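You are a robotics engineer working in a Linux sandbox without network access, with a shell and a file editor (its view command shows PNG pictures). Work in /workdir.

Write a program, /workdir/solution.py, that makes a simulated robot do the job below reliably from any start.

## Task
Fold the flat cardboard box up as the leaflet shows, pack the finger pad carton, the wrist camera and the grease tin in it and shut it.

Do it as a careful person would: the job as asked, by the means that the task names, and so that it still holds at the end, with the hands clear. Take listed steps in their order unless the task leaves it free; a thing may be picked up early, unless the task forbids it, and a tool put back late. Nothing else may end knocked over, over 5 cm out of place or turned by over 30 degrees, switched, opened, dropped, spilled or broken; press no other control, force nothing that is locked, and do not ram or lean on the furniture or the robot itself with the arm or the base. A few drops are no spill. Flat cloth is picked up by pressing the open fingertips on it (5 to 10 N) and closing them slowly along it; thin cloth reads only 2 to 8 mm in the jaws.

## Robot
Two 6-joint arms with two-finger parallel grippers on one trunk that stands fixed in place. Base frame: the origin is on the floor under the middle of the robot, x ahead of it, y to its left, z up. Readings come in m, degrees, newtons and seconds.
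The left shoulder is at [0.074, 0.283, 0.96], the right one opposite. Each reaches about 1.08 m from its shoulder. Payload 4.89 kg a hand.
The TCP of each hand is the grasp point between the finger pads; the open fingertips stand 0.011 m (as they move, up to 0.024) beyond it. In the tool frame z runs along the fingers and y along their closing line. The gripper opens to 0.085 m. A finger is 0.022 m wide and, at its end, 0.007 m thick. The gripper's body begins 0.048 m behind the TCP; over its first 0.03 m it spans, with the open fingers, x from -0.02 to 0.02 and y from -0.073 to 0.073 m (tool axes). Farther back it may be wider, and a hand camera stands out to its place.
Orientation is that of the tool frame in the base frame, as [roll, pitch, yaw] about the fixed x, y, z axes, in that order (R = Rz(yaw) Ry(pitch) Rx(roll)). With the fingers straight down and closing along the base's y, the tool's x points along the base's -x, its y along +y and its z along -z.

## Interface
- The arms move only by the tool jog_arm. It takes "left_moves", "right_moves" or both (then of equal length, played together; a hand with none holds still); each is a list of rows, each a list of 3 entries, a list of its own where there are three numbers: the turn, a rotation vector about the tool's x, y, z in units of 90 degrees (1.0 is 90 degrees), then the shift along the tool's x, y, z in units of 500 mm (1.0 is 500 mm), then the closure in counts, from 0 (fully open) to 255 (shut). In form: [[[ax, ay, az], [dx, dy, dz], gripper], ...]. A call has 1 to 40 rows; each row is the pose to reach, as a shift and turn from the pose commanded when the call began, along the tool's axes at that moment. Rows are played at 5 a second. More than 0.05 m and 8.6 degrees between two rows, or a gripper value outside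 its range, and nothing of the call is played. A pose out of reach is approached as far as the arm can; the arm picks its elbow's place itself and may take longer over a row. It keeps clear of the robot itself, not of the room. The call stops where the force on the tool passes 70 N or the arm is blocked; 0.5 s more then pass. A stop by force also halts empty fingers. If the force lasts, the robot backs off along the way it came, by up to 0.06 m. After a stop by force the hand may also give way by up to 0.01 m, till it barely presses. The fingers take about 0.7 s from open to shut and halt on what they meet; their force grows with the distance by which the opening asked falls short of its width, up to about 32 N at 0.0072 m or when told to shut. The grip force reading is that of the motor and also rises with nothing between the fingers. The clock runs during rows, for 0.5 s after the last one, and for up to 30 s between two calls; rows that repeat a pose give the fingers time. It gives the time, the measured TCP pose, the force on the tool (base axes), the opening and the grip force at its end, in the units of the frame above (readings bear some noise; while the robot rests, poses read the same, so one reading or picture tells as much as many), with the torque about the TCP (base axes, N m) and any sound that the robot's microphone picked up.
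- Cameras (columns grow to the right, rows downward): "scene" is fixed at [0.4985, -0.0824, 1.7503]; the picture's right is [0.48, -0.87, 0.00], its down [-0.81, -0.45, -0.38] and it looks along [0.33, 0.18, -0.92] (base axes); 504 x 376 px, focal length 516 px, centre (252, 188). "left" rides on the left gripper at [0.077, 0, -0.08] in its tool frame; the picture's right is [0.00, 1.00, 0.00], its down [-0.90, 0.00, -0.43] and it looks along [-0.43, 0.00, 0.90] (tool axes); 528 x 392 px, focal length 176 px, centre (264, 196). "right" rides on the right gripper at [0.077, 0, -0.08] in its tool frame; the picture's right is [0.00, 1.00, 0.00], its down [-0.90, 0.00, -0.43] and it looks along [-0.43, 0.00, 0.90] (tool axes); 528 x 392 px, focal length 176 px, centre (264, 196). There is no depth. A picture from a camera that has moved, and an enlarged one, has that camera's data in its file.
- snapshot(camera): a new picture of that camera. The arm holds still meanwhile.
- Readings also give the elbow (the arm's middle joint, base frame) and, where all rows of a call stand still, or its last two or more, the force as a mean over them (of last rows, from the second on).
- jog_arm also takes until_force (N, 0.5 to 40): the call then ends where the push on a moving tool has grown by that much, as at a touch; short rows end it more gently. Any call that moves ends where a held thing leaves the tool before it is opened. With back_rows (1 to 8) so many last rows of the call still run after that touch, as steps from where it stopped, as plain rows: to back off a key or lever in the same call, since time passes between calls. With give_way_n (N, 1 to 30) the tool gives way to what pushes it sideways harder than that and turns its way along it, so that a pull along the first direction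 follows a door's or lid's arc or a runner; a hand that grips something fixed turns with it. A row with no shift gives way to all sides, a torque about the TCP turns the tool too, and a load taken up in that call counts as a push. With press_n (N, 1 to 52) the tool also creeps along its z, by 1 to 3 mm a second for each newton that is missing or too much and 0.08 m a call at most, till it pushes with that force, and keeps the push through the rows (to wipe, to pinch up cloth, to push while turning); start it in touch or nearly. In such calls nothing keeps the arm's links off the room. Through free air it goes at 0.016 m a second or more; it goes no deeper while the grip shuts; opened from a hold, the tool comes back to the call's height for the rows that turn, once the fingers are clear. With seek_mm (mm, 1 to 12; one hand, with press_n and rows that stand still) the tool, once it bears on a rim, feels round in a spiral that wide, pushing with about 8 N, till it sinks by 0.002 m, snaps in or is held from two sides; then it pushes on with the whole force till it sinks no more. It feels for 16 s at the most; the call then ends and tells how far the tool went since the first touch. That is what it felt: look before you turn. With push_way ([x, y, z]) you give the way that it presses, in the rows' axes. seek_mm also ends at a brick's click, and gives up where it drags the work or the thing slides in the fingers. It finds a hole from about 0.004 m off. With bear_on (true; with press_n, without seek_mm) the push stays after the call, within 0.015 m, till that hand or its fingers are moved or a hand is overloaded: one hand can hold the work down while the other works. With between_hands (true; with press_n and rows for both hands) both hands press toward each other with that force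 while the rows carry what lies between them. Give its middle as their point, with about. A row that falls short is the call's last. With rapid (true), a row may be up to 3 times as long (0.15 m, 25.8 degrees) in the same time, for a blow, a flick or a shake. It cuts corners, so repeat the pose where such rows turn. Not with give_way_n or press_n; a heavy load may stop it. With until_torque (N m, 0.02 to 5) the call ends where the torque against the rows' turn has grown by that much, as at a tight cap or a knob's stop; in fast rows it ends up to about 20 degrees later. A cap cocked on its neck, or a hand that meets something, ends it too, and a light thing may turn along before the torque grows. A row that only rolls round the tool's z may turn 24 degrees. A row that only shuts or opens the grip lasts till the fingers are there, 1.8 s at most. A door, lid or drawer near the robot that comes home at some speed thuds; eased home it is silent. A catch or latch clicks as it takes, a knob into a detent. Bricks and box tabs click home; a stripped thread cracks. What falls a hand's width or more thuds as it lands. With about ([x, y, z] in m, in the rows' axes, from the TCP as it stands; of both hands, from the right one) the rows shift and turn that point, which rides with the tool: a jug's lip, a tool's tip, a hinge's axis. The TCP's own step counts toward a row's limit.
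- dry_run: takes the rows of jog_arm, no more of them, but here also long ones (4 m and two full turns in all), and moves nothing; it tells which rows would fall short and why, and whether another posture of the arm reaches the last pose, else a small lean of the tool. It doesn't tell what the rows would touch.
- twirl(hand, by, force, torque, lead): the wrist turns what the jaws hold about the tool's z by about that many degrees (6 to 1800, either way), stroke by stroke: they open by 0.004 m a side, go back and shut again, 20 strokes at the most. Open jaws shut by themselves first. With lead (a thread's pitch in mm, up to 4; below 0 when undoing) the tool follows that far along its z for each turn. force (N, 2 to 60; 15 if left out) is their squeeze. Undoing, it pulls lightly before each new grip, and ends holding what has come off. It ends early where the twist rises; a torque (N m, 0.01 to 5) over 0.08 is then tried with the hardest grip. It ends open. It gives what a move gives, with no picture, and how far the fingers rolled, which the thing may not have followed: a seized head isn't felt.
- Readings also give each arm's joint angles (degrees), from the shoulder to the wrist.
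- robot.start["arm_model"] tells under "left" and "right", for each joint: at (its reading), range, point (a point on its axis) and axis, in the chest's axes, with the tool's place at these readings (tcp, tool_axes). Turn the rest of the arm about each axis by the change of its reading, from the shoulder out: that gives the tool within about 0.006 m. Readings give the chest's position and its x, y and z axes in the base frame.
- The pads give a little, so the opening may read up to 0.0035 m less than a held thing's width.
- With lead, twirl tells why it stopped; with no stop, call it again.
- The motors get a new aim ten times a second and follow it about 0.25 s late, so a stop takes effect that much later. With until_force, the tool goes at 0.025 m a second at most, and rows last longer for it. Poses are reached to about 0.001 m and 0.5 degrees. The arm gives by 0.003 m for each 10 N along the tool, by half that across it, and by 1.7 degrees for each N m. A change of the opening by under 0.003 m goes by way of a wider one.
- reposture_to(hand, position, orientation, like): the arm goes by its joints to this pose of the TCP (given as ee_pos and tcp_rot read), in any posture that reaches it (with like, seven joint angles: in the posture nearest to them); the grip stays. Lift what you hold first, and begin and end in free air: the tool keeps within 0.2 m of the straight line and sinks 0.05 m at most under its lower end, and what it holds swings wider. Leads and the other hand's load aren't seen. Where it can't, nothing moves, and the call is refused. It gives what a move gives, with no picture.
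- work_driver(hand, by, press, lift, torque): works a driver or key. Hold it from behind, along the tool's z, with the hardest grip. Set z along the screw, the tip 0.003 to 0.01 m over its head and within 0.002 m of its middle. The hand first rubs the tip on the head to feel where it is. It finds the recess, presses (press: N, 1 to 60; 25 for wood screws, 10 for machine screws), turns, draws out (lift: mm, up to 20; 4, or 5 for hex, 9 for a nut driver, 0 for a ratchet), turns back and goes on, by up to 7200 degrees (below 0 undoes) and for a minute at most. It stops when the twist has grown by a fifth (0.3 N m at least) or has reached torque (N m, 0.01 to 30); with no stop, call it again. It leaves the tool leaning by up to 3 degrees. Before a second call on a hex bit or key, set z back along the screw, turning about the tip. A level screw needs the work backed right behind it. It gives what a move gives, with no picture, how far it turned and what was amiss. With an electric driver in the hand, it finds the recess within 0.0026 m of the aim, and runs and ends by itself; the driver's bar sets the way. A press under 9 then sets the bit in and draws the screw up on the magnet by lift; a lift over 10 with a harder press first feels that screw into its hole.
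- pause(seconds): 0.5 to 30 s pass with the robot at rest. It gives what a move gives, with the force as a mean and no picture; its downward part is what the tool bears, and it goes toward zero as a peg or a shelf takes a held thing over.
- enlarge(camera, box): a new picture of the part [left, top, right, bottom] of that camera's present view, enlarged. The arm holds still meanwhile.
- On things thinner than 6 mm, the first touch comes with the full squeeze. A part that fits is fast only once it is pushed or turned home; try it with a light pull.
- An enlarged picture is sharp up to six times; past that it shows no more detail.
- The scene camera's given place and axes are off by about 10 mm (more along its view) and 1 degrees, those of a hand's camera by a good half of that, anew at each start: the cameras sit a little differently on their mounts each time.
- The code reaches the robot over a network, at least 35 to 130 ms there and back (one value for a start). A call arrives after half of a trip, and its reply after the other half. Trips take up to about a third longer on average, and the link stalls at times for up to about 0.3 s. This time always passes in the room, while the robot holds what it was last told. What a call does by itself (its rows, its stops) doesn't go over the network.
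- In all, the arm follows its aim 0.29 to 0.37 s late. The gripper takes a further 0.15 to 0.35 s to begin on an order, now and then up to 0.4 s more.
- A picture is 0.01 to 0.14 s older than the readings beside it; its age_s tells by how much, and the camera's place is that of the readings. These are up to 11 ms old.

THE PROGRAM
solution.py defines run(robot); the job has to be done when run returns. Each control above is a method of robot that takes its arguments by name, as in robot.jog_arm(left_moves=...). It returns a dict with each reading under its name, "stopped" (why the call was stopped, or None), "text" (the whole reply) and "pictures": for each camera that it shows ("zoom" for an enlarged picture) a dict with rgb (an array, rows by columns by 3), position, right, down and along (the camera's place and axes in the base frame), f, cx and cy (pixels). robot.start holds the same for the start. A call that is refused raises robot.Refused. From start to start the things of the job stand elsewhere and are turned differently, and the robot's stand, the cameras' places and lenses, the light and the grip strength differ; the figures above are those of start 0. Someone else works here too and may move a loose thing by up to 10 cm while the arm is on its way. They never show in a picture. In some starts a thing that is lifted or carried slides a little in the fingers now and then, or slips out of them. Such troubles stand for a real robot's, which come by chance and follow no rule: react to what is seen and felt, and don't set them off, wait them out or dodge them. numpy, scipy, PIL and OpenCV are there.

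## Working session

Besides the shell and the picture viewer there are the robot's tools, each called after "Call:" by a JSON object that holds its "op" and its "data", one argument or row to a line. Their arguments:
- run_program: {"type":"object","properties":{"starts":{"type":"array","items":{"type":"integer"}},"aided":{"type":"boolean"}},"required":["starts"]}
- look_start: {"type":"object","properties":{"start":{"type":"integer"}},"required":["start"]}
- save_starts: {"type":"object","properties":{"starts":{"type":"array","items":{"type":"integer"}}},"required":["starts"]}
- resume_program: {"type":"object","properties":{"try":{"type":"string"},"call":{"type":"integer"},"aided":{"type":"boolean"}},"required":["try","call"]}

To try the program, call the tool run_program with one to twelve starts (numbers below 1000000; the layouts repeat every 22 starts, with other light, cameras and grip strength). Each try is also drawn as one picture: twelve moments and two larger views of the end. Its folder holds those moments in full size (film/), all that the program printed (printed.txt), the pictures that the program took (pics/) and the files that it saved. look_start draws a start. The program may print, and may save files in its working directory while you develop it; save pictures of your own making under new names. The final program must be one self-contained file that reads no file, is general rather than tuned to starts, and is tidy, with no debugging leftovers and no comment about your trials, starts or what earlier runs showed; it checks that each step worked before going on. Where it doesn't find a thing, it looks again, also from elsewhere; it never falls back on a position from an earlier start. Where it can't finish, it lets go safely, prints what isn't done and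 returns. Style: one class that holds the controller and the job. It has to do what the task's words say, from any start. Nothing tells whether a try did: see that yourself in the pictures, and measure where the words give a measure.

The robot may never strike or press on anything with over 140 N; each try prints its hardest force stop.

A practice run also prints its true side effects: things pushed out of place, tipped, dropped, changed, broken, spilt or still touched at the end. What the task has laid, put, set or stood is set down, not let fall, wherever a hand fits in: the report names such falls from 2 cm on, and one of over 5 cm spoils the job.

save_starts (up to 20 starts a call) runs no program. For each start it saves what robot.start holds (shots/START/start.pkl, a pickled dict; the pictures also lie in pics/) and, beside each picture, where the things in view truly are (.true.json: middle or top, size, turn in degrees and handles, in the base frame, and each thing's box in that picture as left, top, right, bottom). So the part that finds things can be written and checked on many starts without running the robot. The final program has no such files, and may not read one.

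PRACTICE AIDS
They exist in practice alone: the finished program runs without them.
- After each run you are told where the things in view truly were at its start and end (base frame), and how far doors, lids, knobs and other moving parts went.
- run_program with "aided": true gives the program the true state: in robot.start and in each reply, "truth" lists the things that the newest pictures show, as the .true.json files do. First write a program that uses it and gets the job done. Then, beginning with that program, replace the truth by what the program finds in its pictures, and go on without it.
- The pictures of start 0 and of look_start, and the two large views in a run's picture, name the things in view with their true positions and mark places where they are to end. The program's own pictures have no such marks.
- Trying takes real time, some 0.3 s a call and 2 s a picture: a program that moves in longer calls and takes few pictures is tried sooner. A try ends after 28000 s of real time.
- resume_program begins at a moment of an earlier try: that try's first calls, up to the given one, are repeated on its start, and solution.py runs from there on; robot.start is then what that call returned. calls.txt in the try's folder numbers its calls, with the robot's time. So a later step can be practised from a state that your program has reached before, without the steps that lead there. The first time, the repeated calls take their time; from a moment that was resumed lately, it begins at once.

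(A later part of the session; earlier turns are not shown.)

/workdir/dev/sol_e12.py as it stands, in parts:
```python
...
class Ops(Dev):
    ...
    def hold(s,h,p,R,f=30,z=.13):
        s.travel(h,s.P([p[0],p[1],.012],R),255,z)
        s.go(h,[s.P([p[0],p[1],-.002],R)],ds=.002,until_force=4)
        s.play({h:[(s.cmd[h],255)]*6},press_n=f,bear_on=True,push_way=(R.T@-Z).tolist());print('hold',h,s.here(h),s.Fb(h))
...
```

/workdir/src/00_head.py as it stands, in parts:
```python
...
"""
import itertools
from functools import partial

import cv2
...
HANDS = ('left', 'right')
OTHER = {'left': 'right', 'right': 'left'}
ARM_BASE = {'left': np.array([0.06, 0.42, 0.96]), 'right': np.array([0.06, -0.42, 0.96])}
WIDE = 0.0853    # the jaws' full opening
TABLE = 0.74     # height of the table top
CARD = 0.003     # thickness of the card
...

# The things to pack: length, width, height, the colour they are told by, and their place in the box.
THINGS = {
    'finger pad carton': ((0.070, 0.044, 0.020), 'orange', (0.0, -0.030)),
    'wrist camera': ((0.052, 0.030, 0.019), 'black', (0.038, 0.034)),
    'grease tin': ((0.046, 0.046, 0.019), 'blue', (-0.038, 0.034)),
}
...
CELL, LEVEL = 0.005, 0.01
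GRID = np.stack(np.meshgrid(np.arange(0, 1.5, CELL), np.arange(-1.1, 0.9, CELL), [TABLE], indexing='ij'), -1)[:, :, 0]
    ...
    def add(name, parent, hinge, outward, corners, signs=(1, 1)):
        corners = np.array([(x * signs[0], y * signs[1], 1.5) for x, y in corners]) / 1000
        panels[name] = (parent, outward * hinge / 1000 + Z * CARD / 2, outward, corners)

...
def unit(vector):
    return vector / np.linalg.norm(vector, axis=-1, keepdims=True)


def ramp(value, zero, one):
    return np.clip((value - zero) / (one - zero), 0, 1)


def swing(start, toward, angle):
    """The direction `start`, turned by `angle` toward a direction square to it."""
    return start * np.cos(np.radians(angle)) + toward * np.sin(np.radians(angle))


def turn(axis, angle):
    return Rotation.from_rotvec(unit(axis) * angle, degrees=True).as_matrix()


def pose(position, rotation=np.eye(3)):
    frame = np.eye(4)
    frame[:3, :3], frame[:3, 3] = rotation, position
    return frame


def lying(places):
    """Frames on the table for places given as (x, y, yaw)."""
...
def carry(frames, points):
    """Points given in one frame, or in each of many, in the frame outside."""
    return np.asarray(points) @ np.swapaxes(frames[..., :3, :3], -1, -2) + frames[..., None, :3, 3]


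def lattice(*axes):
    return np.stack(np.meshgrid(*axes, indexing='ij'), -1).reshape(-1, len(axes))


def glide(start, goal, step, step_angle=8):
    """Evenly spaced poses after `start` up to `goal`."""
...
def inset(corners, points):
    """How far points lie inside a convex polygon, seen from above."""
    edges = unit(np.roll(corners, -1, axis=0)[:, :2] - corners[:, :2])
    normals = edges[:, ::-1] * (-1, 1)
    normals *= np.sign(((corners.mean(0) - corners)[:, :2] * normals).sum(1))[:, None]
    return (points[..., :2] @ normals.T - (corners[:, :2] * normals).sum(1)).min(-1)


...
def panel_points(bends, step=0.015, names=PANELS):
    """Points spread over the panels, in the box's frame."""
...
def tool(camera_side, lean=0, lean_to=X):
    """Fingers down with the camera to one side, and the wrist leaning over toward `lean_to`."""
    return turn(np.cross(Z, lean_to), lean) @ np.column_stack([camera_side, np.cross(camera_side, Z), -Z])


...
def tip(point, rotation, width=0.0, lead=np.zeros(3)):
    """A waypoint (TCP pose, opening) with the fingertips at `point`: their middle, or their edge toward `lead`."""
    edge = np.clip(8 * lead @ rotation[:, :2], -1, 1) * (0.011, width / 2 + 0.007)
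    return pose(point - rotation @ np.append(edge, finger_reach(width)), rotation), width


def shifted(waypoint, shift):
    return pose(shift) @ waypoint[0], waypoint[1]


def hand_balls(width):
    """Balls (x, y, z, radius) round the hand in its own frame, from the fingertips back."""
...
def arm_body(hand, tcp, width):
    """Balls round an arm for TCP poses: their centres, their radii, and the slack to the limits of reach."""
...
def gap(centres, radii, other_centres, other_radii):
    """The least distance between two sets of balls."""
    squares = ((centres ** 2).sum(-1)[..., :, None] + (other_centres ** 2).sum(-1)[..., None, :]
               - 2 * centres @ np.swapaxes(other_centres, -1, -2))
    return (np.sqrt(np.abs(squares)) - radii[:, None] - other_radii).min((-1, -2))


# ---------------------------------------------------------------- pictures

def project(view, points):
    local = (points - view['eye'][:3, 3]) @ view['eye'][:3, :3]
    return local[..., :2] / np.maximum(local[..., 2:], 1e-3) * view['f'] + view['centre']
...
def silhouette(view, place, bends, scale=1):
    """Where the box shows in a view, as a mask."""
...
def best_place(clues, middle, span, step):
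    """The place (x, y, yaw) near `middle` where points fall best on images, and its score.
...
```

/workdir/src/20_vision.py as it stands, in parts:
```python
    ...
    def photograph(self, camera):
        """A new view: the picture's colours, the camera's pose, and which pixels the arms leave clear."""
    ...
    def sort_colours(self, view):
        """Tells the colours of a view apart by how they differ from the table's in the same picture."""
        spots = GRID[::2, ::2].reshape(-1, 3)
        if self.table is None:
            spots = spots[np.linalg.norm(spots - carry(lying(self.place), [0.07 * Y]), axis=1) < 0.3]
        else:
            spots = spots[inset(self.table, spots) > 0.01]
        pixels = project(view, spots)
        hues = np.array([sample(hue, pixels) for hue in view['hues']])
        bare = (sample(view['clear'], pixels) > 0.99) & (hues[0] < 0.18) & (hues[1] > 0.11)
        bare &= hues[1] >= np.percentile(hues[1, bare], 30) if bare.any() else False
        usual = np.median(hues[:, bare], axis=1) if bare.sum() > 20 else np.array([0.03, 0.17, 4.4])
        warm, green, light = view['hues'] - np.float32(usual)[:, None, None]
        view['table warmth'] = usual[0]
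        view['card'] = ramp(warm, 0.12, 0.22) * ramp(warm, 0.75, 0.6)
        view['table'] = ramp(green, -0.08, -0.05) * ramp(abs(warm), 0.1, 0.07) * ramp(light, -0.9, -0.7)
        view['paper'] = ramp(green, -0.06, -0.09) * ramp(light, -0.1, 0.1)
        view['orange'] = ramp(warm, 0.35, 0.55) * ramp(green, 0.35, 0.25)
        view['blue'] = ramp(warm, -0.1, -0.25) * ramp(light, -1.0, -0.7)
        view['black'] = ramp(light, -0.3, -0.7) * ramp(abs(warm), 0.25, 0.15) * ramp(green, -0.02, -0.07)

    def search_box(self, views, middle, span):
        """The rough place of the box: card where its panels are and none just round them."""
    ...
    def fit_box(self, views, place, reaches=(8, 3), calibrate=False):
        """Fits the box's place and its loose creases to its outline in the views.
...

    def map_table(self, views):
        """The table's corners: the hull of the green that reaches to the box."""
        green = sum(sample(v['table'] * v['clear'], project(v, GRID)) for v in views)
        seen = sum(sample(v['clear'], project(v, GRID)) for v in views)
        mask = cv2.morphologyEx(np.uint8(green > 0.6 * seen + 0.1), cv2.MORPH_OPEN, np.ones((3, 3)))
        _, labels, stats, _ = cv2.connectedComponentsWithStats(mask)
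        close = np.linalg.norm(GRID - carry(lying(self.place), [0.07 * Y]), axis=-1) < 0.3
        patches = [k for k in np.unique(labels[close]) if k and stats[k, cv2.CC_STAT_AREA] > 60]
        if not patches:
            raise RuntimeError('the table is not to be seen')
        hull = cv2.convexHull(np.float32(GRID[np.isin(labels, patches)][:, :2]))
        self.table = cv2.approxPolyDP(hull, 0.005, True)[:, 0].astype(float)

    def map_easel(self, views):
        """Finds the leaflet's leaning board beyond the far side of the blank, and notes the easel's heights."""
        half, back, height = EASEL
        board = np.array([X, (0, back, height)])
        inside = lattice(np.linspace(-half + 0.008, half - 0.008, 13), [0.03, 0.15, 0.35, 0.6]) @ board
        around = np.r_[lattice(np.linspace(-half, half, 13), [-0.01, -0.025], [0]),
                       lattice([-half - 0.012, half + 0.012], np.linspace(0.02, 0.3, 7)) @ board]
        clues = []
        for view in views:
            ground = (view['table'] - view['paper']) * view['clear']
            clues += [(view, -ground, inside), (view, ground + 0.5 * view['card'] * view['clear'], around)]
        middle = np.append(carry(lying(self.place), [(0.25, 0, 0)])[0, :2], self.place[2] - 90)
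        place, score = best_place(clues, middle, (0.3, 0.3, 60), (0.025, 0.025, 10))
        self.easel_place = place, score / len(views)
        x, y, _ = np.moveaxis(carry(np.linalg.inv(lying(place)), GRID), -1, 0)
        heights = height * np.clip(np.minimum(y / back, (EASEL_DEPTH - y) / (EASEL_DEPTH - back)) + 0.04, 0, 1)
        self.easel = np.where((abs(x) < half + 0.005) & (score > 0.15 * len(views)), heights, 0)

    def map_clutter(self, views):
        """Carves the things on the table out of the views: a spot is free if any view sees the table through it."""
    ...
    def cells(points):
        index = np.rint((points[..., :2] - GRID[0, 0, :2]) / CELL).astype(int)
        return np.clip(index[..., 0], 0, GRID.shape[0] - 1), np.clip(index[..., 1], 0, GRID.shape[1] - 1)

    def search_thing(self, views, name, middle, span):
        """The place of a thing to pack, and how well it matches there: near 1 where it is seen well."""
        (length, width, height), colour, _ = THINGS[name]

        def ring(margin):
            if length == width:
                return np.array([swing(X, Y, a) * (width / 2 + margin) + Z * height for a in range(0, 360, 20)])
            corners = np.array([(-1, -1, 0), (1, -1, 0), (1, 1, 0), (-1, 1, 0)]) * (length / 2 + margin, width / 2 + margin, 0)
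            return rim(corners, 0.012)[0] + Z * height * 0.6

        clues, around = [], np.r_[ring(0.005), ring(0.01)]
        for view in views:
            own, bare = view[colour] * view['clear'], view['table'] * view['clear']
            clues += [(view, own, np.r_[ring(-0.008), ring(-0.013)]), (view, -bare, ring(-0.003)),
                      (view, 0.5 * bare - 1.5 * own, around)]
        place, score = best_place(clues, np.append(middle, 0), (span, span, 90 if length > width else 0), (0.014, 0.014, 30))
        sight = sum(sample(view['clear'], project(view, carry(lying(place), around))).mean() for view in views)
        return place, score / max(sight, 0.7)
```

View /tmp/a.png

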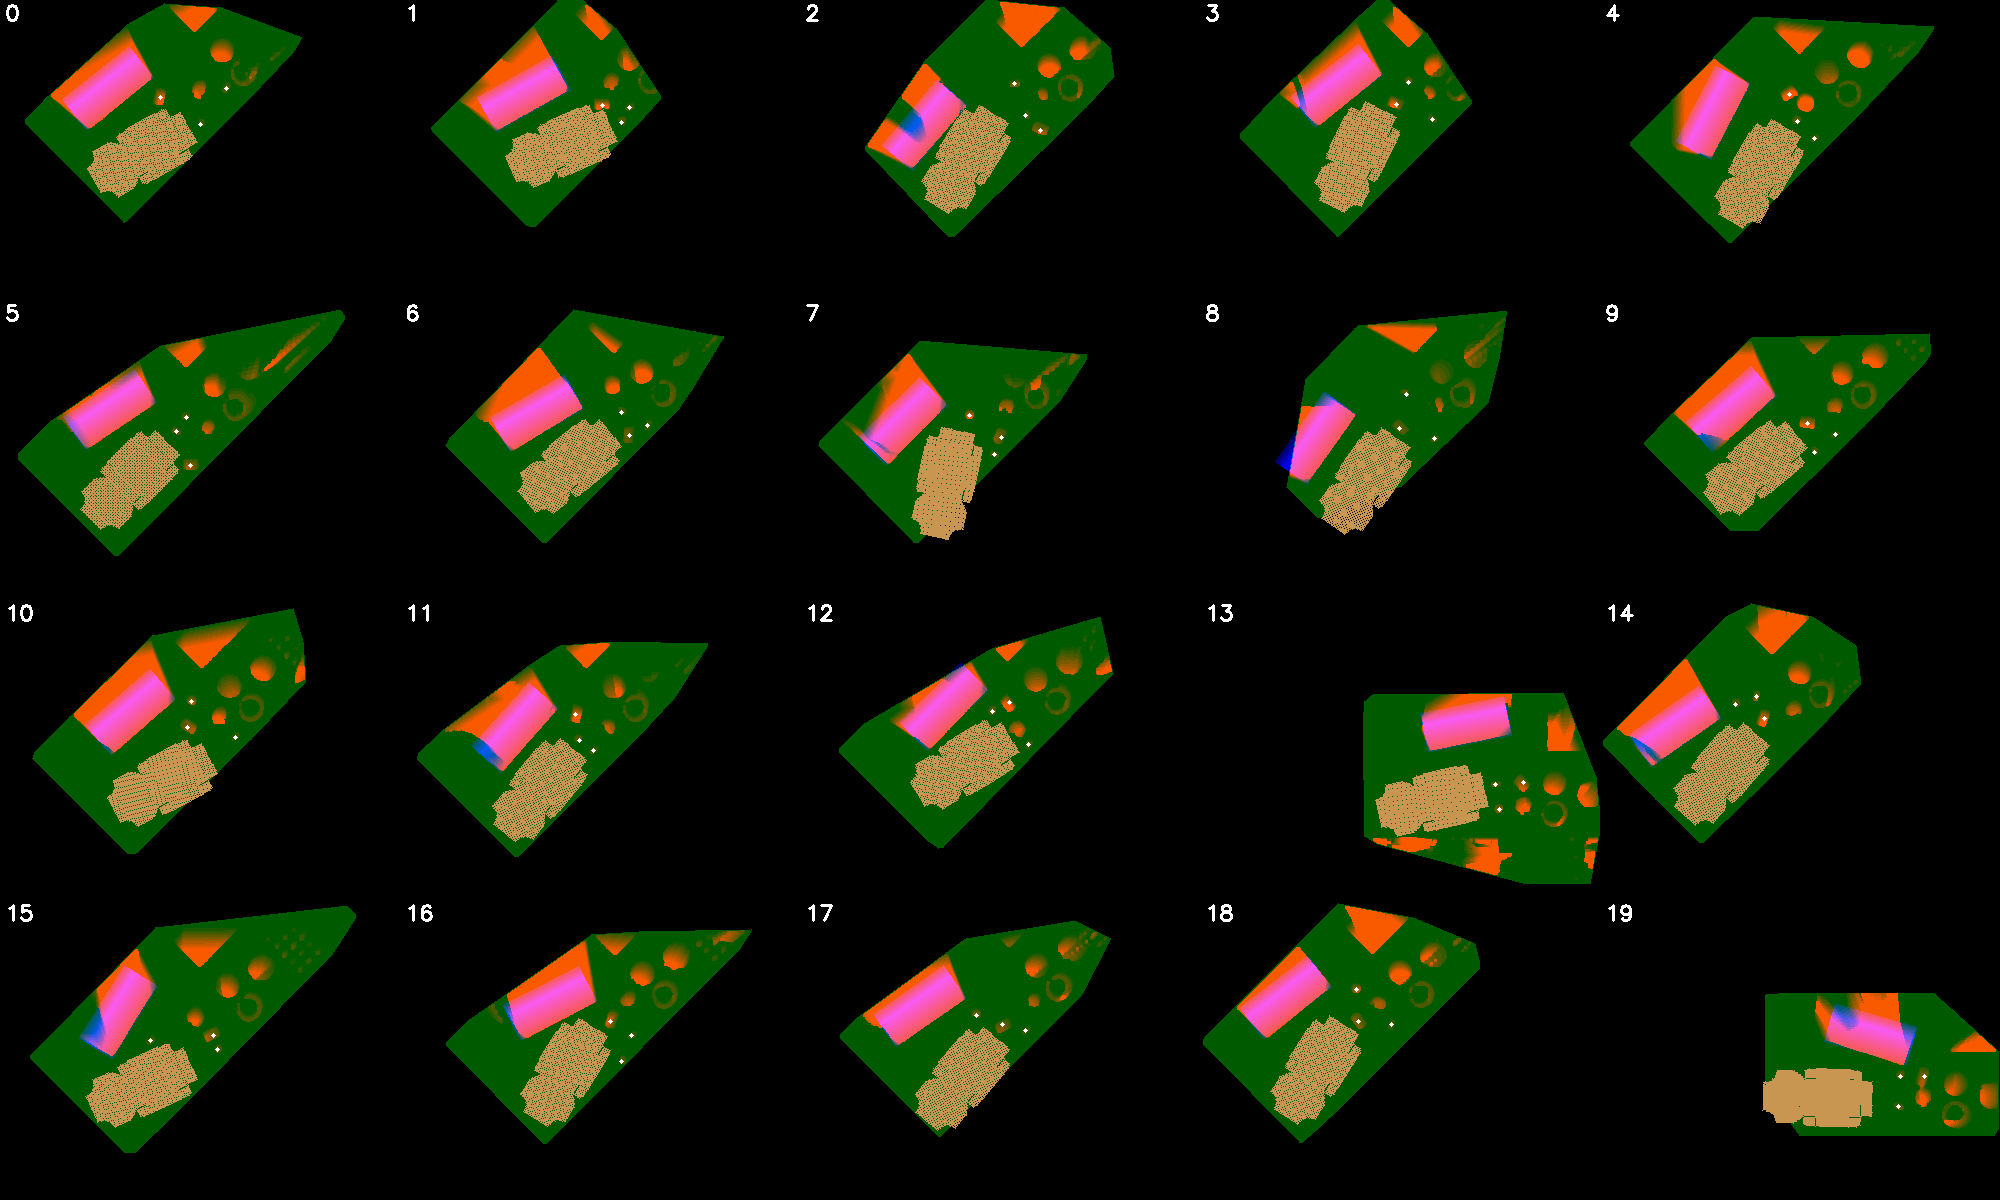

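```bash
cd /workdir; python - <<'E'
import re
p='src/20_vision.py';s=open(p).read()
a=s.index("    def map_table");b=s.index("    def map_easel")
s=s[:a]+'''    def map_table(self, views):
        """Finds the table's corner by the lid, from the green inside its two edges and none outside."""
        along = np.linspace(0.02, 1, 25)
        inside = np.r_[lattice(0.9 * along, [0.012, 0.035], [0]), lattice([0.012, 0.035], 0.45 * along[::2], [0])]
        outside = np.r_[lattice(0.9 * along, [-0.012], [0]), lattice([-0.012], 0.45 * along[::2], [0])]
        clues = []
        for view in views:
            green = (2 * view['table'] - 1) * view['clear'] * (1 - view['card'])
            clues += [(view, green, inside), (view, -green, outside)]
        middle = np.append(carry(lying(self.place), [(-0.15, 0.4, 0)])[0, :2], self.place[2] - 90)
        place, score = best_place(clues, middle, (0.4, 0.4, 60), (0.03, 0.03, 6))
        if score < 0.25 * len(views):
            raise RuntimeError("the table's edges are not to be seen")
        self.table = carry(lying(place), [(0, 0, 0), (1.4, 0, 0), (1.4, 0.65, 0), (0, 0.65, 0)])

'''+s[b:]
s=s.replace("ramp(green, -0.08, -0.05) * ramp(abs(warm), 0.1, 0.07) * ramp(light, -0.9, -0.7)","(ramp(green, -0.08, -0.05) * ramp(warm, 0.1, 0.07) * ramp(warm + green, -0.13, -0.08)\n                         * ramp(light, -0.9, -0.7))")
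s=s.replace('''            clues += [(view, own, np.r_[ring(-0.008), ring(-0.013)]), (view, -bare, ring(-0.003)),
                      (view, 0.5 * bare - 1.5 * own, around)]
''','''            body = np.maximum(own, view['paper'] * view['clear']) if colour == 'orange' else own
            clues += [(view, own, np.r_[ring(-0.008), ring(-0.013)]), (view, -bare, ring(-0.003)),
                      (view, 0.5 * bare - 1.5 * body, around)]
''')
s=s.replace("        self.easel_place = place, score / len(views)\n","")
s+='''    def track_things(self, views, middle=None, span=0.13):
        """Notes anew where the things to pack lie, as far as the views show them."""
        for name, known in self.things.items():
            if known is not None or middle is not None:
                place, quality = self.search_thing(views, name, middle if known is None else known[:2], span)
                if quality > 0.6:
                    self.things[name] = place

    def map_room(self, without=None):
        """The distance to the nearest obstacle from each cell and level; one thing may be left out."""
        heights, spots = self.clutter.copy(), []
        for name, place in self.things.items():
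            if place is not None:
                beyond = (abs(carry(np.linalg.inv(lying(place)), GRID)) - np.array(THINGS[name][0]) / 2)[..., :2].max(-1)
                heights[(beyond < 0.008) & (heights < 0.045)] = 0
                spots += [] if name == without else [beyond < 0]
        heights = np.maximum.reduce([heights, self.easel] + [0.02 * spot for spot in spots])
        levels = np.arange(0, 0.42, LEVEL, dtype=np.float32)
        self.room = np.ones((len(levels),) + heights.shape, np.float32)
        for level in levels[levels < heights.max()]:
            flat = cv2.distanceTransform(np.uint8(heights <= level), cv2.DIST_L2, 5) * np.float32(CELL)
            above = np.maximum(levels - level - LEVEL, 0)[:, None, None]
            np.minimum(self.room, flat ** 2 + above ** 2, out=self.room)
        self.room = np.sqrt(self.room)

    def room_at(self, points):
        level = np.clip(np.rint((points[..., 2] - TABLE) / LEVEL).astype(int), 0, len(self.room) - 1)
        return self.room[(level, *self.cells(points))]

    def measure_crease(self, views, name):
        """The angle of a crease that best explains the card in the views; the expected one if they don't tell."""
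        evidence = [(2 * view['card'] - 1) * view['clear'] for view in views]
        angles = np.arange(-40, 125, 8)
        scores = [sum((silhouette(view, self.place, {**self.bends, name: angle}) * card).sum()
                      for view, card in zip(views, evidence)) - 0.6 * abs(angle - self.bends[name]) for angle in angles]
        return float(angles[np.argmax(scores)])

    def viewpoint(self, hand, target, distance, leans, wish):
        """Takes a hand's camera to look at `target`, turned as nearly as `wish` (a score of rotations) has it."""
        ways = [swing(X, Y, angle) for angle in range(0, 360, 20)]
        rotations = np.array([tool(side, lean, way) for lean in leans for way in ways[:18 if lean else 1] for side in ways])
        poses = np.array([pose(target - rotation @ (0.077, 0, distance - 0.08), rotation) for rotation in rotations])
        margins = self.free_margin(hand, poses, 0.0)
        for index in np.argsort(-wish(rotations) - 60 * np.minimum(margins, 0.03))[:40:4]:
            if margins[index] > 0.01 and (route := self.route(hand, poses[index])):
                self.move(hand, [(frame, 0.0) for frame in route + route[-1:]])
                return True
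        return False

    def stand_back(self, hand):
        """Takes a hand back toward its own side, to where it sees the whole box."""
        frame = lying(self.place)
        target = carry(frame, [0.03 * Y])[0]
        home = unit((ARM_BASE[hand] - target) * (1, 1, 0))
        home = turn(Z, -20 if hand == 'left' else 20) @ home

        def wish(rotations):
            return -2 * rotations[:, :, 2] @ home + 0.3 * rotations[:, :, 0] @ home

        return self.viewpoint(hand, target, 0.5, (30, 42), wish) or self.viewpoint(hand, target, 0.56, (0, 15, 30), wish)

    def find_blank(self):
        """Finds the flat blank; if it doesn't show, the hands rise and spread to look from elsewhere."""
        for spread in (0, 0.1, 0.1, -0.35):
            for hand in HANDS:
                goal = pose(spread * np.sign(ARM_BASE[hand][1]) * Y) @ self.aim[hand]
                goal[2, 3] = max(goal[2, 3], TABLE + (0.32 if spread else 0))
                if spread:
                    self.move(hand, [(pose(Z * (goal - self.aim[hand])[2, 3]) @ self.aim[hand], WIDE), (goal, WIDE)])
            self.place, views = None, [self.photograph(camera) for camera in self.mounts]
            self.place = self.search_box(views, (0.65, 0, 0), (0.4, 0.6, 180))
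            for view in views:
                self.sort_colours(view)
            self.place, _, share = self.fit_box(views, self.place, (14, 8, 4, 3), calibrate=True)
            if share > 0.7:
                return views
            self.mounts = {camera: np.zeros(6) for camera in self.mounts}
        raise RuntimeError('the flat box is not to be found')

    def map_all(self, views):
        self.map_table(views)
        for view in views:
            self.sort_colours(view)
        self.map_easel(views)
        self.map_clutter(views)
        self.things = dict.fromkeys(THINGS)
        self.track_things(views, carry(lying(self.place), [-0.35 * Y])[0, :2], 0.4)
        self.map_room()

    def survey(self):
        """Maps the work place, and calibrates the cameras on the flat blank by seeing it from several sides."""
        self.map_all(self.find_blank())
        for _ in range(3):
            self.look()
            frame, views = lying(self.place), list(self.views)
            for hand in HANDS:
                for y, distance, side in ((0.07, 0.36, -X), (0.07, 0.25, Y), (0.07, 0.33, X), (-0.12, 0.3, -Y)):
                    way = frame[:3, :3] @ side
                    if self.viewpoint(hand, carry(frame, [y * Y])[0], distance, (0, 15, 30),
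                                      lambda rotations: rotations[:, :, 0] @ way - 2 * rotations[:, 2, 2]):
                        views.append(self.photograph(hand))
                self.stand_back(hand)
            mounts = dict(self.mounts)
            self.mounts = {camera: np.zeros(6) for camera in mounts}
            place, _, share = self.fit_box(views, self.place, (12, 6, 3, 3), calibrate=True)
            if share > 0.9:
                self.place = place
                self.map_all(views)
                return
            self.mounts = mounts
        raise RuntimeError('the cameras do not agree on where the box is')

    def look(self, changed=()):
        """Stands both hands back and measures the box, the creases that were `changed` and all around it."""
        for hand in sorted(self.astray):
            self.lift_clear(hand)
        for hand in sorted(self.astray) * 2:
            if hand in self.astray and self.stand_back(hand):
                self.astray.remove(hand)
        self.views = views = [self.photograph(camera) for camera in self.mounts]
        expected = dict(self.bends)
        for search in (False, True):
            if search:
                self.bends = dict(expected)
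                self.place = self.search_box(views, self.place, (0.16, 0.16, 48))
            self.place = self.fit_box(views, self.place, (8,))[0]
            for name in changed:
                self.bends[name] = self.measure_crease(views, name)
            place, bends, share = self.fit_box(views, self.place, (6, 3))
            if share > 0.65:
                self.place, self.bends = place, bends
                self.map_clutter(views)
                self.track_things(views)
                self.map_room()
                return
        self.astray.update(HANDS)
        raise RuntimeError('the box does not look as it should')

    def look_closely(self):
        """Measures the box once more with both hands at it."""
        place, _, share = self.fit_box([self.photograph(hand) for hand in HANDS], self.place, (10, 4, 3))
        if share < 0.5 or np.abs((place - self.place) / (0.012, 0.012, 4)).max() > 1:
            raise RuntimeError('the box has moved')
        self.place = place

'''
open(p,'w').write(s)
p='src/00_head.py';s=open(p).read()
s=s.replace("import itertools\n","import itertools\nimport re\n")
s=s.replace("length, width, height, the colour they are told by, and their place in the box.","their length, width and height, and the colour that they are told by.")
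s=re.sub(r"('orange'|'black'|'blue'), \([^)]*\)\)",r"\1)",s)
open(p,'w').write(s)
p='src/20_vision.py';s=open(p).read();s=s.replace("colour, _ = THINGS","colour = THINGS");open(p,'w').write(s)
E
cat > src/10_init.py <<'E'
class BoxPacker:
    """The controller of both arms and the job. A step that cannot go on raises RuntimeError."""

    def __init__(self, robot):
        self.robot = robot
        self.reading = robot.start
        self.aim = {hand: self.tcp(hand) for hand in HANDS}
        self.width = {hand: WIDE for hand in HANDS}
        self.astray = set(HANDS)                 # the hands that do not stand back
        self.heard = ''                          # the sounds picked up
        self.mounts = {camera: np.zeros(6) for camera in ('scene',) + HANDS}
        self.views = []                          # the newest pictures of the whole work place
        self.place = None                        # the box's x, y and yaw
        self.bends = {}                          # the angle at which each bent crease rests
        self.things = dict.fromkeys(THINGS)      # where the things lie that are still to pack
        self.packed = {}                         # where the others lie, in the box's frame
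        self.table = None                        # the corners of the table top
        self.easel = np.zeros(GRID.shape[:2])    # the height of the leaflet's easel over each cell
        self.clutter = np.zeros(GRID.shape[:2])  # the height of all else that stands on the table
        self.room = None                         # the distance to the nearest obstacle, by level and cell

    # ------------------------------------------------------------ moving

    def tcp(self, hand):
        rotation = Rotation.from_euler('xyz', self.reading[f'{hand}_tcp_rot'], degrees=True)
        return pose(self.reading[f'{hand}_ee_pos'], rotation.as_matrix())

    def body(self, hand):
        return arm_body(hand, self.tcp(hand), self.reading[f'{hand}_opening'])[:2]

    def force(self, hand):
        """The force on a hand, in the box's frame."""
        return np.array(self.reading[f'{hand}_ft_force']) @ lying(self.place)[:3, :3]

    def placed(self, waypoints):
        """Waypoints of the box's frame in the base frame."""
        return [(lying(self.place) @ frame, width) for frame, width in waypoints]

    def move(self, hand, waypoints, step=0.04, **options):
        """Plays waypoints (TCP pose, opening) in rows of at most `step`. Tells whether a touch ended them."""
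        rows, last = [], self.aim[hand]
        for frame, width in waypoints:
            rows += [(between, width) for between in glide(last, frame, step)]
            last = frame
        self.astray.add(hand)
        while rows:
            played, rows, moves = rows[:40], rows[40:], []
            for frame, width in played:
                change = np.linalg.inv(self.aim[hand]) @ frame
                moves.append([(Rotation.from_matrix(change[:3, :3]).as_rotvec(degrees=True) / 90).tolist(),
                              (change[:3, 3] / 0.5).tolist(), float(255 * np.clip(1 - width / WIDE, 0, 1))])
            self.reading = self.robot.jog_arm(**{f'{hand}_moves': moves}, **options)
            self.heard += ''.join(re.findall('heard:.*', self.reading['text']))
            self.aim[hand], self.width[hand] = played[-1]
            stop = self.reading['stopped'] or ''
            if stop or options or np.linalg.norm(self.reading[f'{hand}_ft_force']) < 2:
                self.aim[hand] = self.tcp(hand)
            if 'as much as was asked' in stop:
                return True
            if 'left the tool' in stop:
                row = re.search(r'row (\d+)', stop)
                return self.move(hand, played[min(int(row[1]), len(played)) - 1 if row else -1:] + rows, step, **options)
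            if stop:
                raise RuntimeError(stop)
        return False

    def follow(self, hand, waypoints, step=0.01, **options):
        return self.move(hand, self.placed(waypoints), step, **options)

    def grip(self, hand, width):
        self.move(hand, [(self.aim[hand], width)] * 3)

    def press(self, hand, force, shift=np.zeros(3)):
        """Presses straight down, and keeps it up while the other hand works."""
        frame = pose(shift) @ self.aim[hand]
        self.move(hand, [(frame, self.width[hand])] * 7, press_n=force, bear_on=True, push_way=(-frame[2, :3]).tolist())

    def hold(self, hand, waypoint, force):
        """Sets the shut fingertips on the box and holds it down, without pushing it sideways."""
        self.travel(hand, *self.placed([shifted(waypoint, 0.009 * Z)]))
        if not self.follow(hand, [shifted(waypoint, -0.006 * Z)], 0.002, until_force=4):
            raise RuntimeError('the fingers found nothing to hold')
        self.press(hand, force)
        sideways = np.multiply(self.reading[f'{hand}_ft_force'], (1, 1, 0))
        if np.linalg.norm(sideways) > 4:
            self.press(hand, force, 0.0002 * sideways)

    def margin(self, hand, poses, width):
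        """For TCP poses: the least distance to an obstacle or to the limits of reach, and the arm's balls."""
        centres, radii, slack = arm_body(hand, poses, width)
        over_table = (centres[..., 2] - radii)[..., 6:].min(-1) - TABLE
        return np.minimum.reduce([slack, (self.room_at(centres) - radii).min(-1), over_table + 0.005]), (centres, radii)

    def free_margin(self, hand, poses, width, airborne=True):
        """The margin with the other arm where it is now and, for the `airborne` poses, with the box as well."""
        margin, balls = self.margin(hand, poses, width)
        box = carry(lying(self.place), panel_points(self.bends, 0.03))
        from_box = np.where(airborne, gap(*balls, box, np.full(len(box), 0.015)), 1)
        return np.minimum.reduce([margin, gap(*balls, *self.body(OTHER[hand])) + ARM_SLACK, from_box])

    def route(self, hand, goal, width=0.0):
        """A clear way to a pose: up, across and down. None if there is none."""
        start, base = self.aim[hand], ARM_BASE[hand]
        ends = np.array([start, goal])
        inward = unit((base - ends[:, :3, 3]) * (1, 1, 0))
        roll = np.degrees(np.arctan2(np.cross(inward, ends[:, :3, 0])[:, 2], (inward * ends[:, :3, 0]).sum(1))).mean()
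        inward = unit(inward.sum(0))
        radius = np.linalg.norm((base - ends[:, :3, 3])[:, :2], axis=1).mean()
        best, best_margin = None, -0.008
        for pull, aside, height in itertools.product((None, 0, 0.12, -0.1, 0.25), (0, 15, -15), (0.13, 0.19, 0.26, 0.34)):
            if pull is None and aside:
                continue
            over = [pose(Z * np.clip(TABLE + height - end[2, 3], 0, 0.26)) @ end for end in ends]
            if pull is not None:
                way = turn(Z, aside) @ inward
                middle = (base - way * (radius - pull)) * (1, 1, 0) + Z * max(TABLE + height, min(ends[:, 2, 3]))
                over.insert(1, pose(middle, tool(turn(Z, roll) @ way, 15 * (radius - pull > 0.7), way)))
            corners = [start] + over + [goal]
            legs = [glide(a, b, 0.025) for a, b in zip(corners, corners[1:])]
            airborne = np.repeat([False] + [True] * (len(legs) - 2) + [False], [len(leg) for leg in legs])
            margins = self.free_margin(hand, np.array([start] + sum(legs, [])), width, np.append(False, airborne))
            from_ends = np.minimum(np.arange(len(margins)), np.arange(len(margins))[::-1])
            margin = (margins - np.minimum(0.012, min(margins[0], margins[-1]) + 0.002 * from_ends)).min()
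            if margin > best_margin:
                best, best_margin = corners[1:], margin
            if margin > -0.003:
                break
        return best

    def travel(self, hand, waypoint):
        """Goes to a waypoint through free air, and makes sure of being there."""
        goal, width = waypoint
        route = self.route(hand, goal, max(width, self.width[hand]))
        if route is None:
            raise RuntimeError(f'the {hand} hand has no clear way')
        self.move(hand, [(route[0], self.width[hand])] + [(frame, width) for frame in route[1:-1]])
        self.move(hand, [waypoint] * 2, 0.02, **({'until_force': 25} if False else {}))
        self.move(hand, [waypoint])
        miss = np.linalg.inv(goal) @ self.tcp(hand) - np.eye(4)
        if np.linalg.norm(miss[:3, 3]) > 0.004 or np.abs(miss[:3, :3]).max() > 0.04:
            raise RuntimeError(f'the {hand} hand did not get where it should')

    def lift_clear(self, hand):
        """Takes a hand that is down at the work straight up, or back along its fingers if there is more room so."""
        start = self.aim[hand]
        rise = TABLE + 0.12 - start[2, 3]
        if rise > 0.01:
            goals = np.array([pose(way * rise / way[2]) @ start for way in (Z, -start[:3, 2])])
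            margins = np.minimum(self.free_margin(hand, goals, self.width[hand], False), 0.005)
            self.move(hand, [(goals[np.argmax(margins)], self.width[hand])], 0.02)

E
sed -i "s/, \*\*({'until_force': 25} if False else {}))/)/" src/10_init.py
sed -i "s/^TABLE = 0.74 /ARM_SLACK = 0.01  # by so much the balls round two arms may overlap\nTABLE = 0.74 /" src/00_head.py
cat > src/30_plan.py <<'E'
    # ------------------------------------------------------------ making room
    #
    # A step is a name and a list of ways to do it, the best first. A way is (act, phases): the call that does
    # it, and for each of its phases the waypoints of each hand, in the box's frame.

    def rate(self, ways, places):
        """For each place of the box, the margin of the roomiest way (ample ones rate alike) and that way's number."""
        frames, known = lying(places), {}
        best, chosen = np.full(len(places), -0.03), np.zeros(len(places), int)

        def posed(hand, waypoint):
            key = hand, waypoint[0].tobytes(), waypoint[1]
            if key not in known:
                margin, (centres, radii) = self.margin(hand, frames @ waypoint[0], waypoint[1])
                known[key] = margin, np.float32(centres), np.float32(radii)
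            return known[key]

        for number, (_, phases) in enumerate(ways):
            margin = np.full(len(places), AMPLE)
            for phase in phases:
                for hand in HANDS:
                    for waypoint in phase.get(hand, []):
                        margin = np.minimum(margin, posed(hand, waypoint)[0])
                for point in phase.get('on table', []):
                    margin = np.minimum(margin, inset(self.table, carry(frames, [point])[:, 0]) - 0.02)
            for phase in phases:
                for left, right in itertools.product(phase.get('left', []), phase.get('right', [])):
                    better = margin > best + 0.002
                    if better.any():
                        (_, centres, radii), (_, others, other_radii) = posed('left', left), posed('right', right)
                        margin[better] = np.minimum(margin[better], gap(centres[better], radii, others[better], other_radii) + ARM_SLACK)
            better = margin > best + 0.002
            best[better], chosen[better] = margin[better], number
        return best, chosen

    def standing(self, places):
        """How well the box stands at places: its distance from obstacles, and from tipping off the table."""
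        frames = lying(places)
        clear = self.room_at(carry(frames, panel_points(self.bends, 0.02))).min(-1)
        bearing = [(x, y, 0) for x in (-0.07, 0.07) for y in (-0.07, 0.07)] + [(0, -0.12, 0), (0, 0.2, 0)]
        return clear, inset(self.table, carry(frames, bearing)).min(-1)

    def make_room(self, steps, needed):
        """Gives a way for the first step. If the first `needed` steps lack room, slides the box to where they
        have it, and as many of the later ones as can be."""
        for _ in range(3):
            ratings = [self.rate(ways, [self.place]) for _, ways in steps[:needed]]
            now = min(margin[0] for margin, _ in ratings)
            if self.packed or now > 0.003 or not self.slide_for(steps, needed, now):
                break
            self.look()
        margin, chosen = self.rate(steps[0][1], [self.place])
        if margin[0] < -0.006:
            raise RuntimeError('there is no room for it')
        return steps[0][1][chosen[0]][0]

    def slide_for(self, steps, needed, now):
        """Slides the box to a place with more room than `now` for the steps; tells whether there is one."""
        shifts = lattice(np.arange(-0.3, 0.31, 0.02), np.arange(-0.3, 0.31, 0.02), np.arange(-48, 49, 8))
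        places = self.place + shifts[np.linalg.norm(shifts[:, :2], axis=1) < 0.3]
        places = places[inset(self.table, places) > 0.08]
        clear_now, borne_now = self.standing([self.place])
        for t in (1, 0.15, 0.3, 0.5, 0.75):
            clear, borne = self.standing(self.place + t * (places - self.place))
            places = places[(clear >= min(0.015, clear_now[0] - 0.005 + 0.02 * t)) & (borne >= min(0, borne_now[0] + 0.02 * t))]
        effort = np.linalg.norm((places - self.place) * (1, 1, 0.003), axis=1)
        margins, served = np.full(len(places), AMPLE), np.zeros(len(places))
        alive = np.arange(len(places))
        for number, (_, ways) in enumerate(steps):
            margin = self.rate(ways, places[alive])[0]
            keep = margin > (now + 0.004 if number < needed else 0.008)
            alive, margin = alive[keep], margin[keep]
            margins[alive], served[alive] = np.minimum(margins[alive], margin), number + 1
            alive = alive[margins[alive] > 0.008] if number >= needed - 1 else alive
            if not len(alive):
                break
        slides = self.slide_ways()
        order = np.argsort(effort - 0.1 * served - 15 * margins)
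        for place in places[order[served[order] >= needed][:60]]:
            track = np.linspace(self.place, place, 9)
            room = [self.margin(hand, lying(track) @ frame, width)[0].min() for hand, (frame, width) in slides]
            if max(room) > 0.005:
                self.slide(*slides[np.argmax(np.minimum(room, AMPLE))], track)
                return True
        return False

    def slide_ways(self):
        """Hands and poses with both open fingertips flat on the box's floor."""
        waypoints = [tip(Z * CARD, tool(side, lean, side), 0.06) for lean in (0, -15, 15, -28) for side in (-X, Y, X, -Y)]
        return [(hand, waypoint) for waypoint in clear_of(panel_points(self.bends), waypoints) for hand in HANDS]

    def slide(self, hand, waypoint, track):
        """Presses the open fingertips on the box and takes it along a track of places."""
        self.travel(hand, *self.placed([shifted(waypoint, 0.012 * Z)]))
        self.look_closely()
        if not self.follow(hand, [shifted(waypoint, -0.006 * Z)], 0.002, until_force=4):
            raise RuntimeError('the fingers found nothing to slide')
        held = np.linalg.inv(lying(self.place)) @ self.aim[hand]
        down = (-held[2, :3]).tolist()
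        self.press(hand, 10)
        held = np.linalg.inv(lying(self.place)) @ self.aim[hand]
        self.move(hand, [(frame @ held, waypoint[1]) for frame in lying(track)], 0.012, press_n=10, push_way=down)
        self.place = track[-1]
        self.astray.update(HANDS)

E
python - <<'E'
p='/workdir/src/00_head.py';s=open(p).read()
s=s.replace("TABLE = 0.74 ","AMPLE = 0.018    # a margin of so much leaves nothing to be wished\nTABLE = 0.74 ")
s=s.replace('''

# ---------------------------------------------------------------- pictures
''','''

def hand_gap(points, waypoint, first=4):
    """How far the hand, from its ball `first` on (the fingers are 0 to 3), stays from points."""
    balls = hand_balls(waypoint[1])[first:]
    return gap(carry(waypoint[0], balls[:, :3]), balls[:, 3], points, np.zeros(len(points)))


def clear_of(points, waypoints):
    return [waypoint for waypoint in waypoints if hand_gap(points, waypoint) > 0.005]


# ---------------------------------------------------------------- pictures
''')
open(p,'w').write(s)
E
```

```text
(no output)
```

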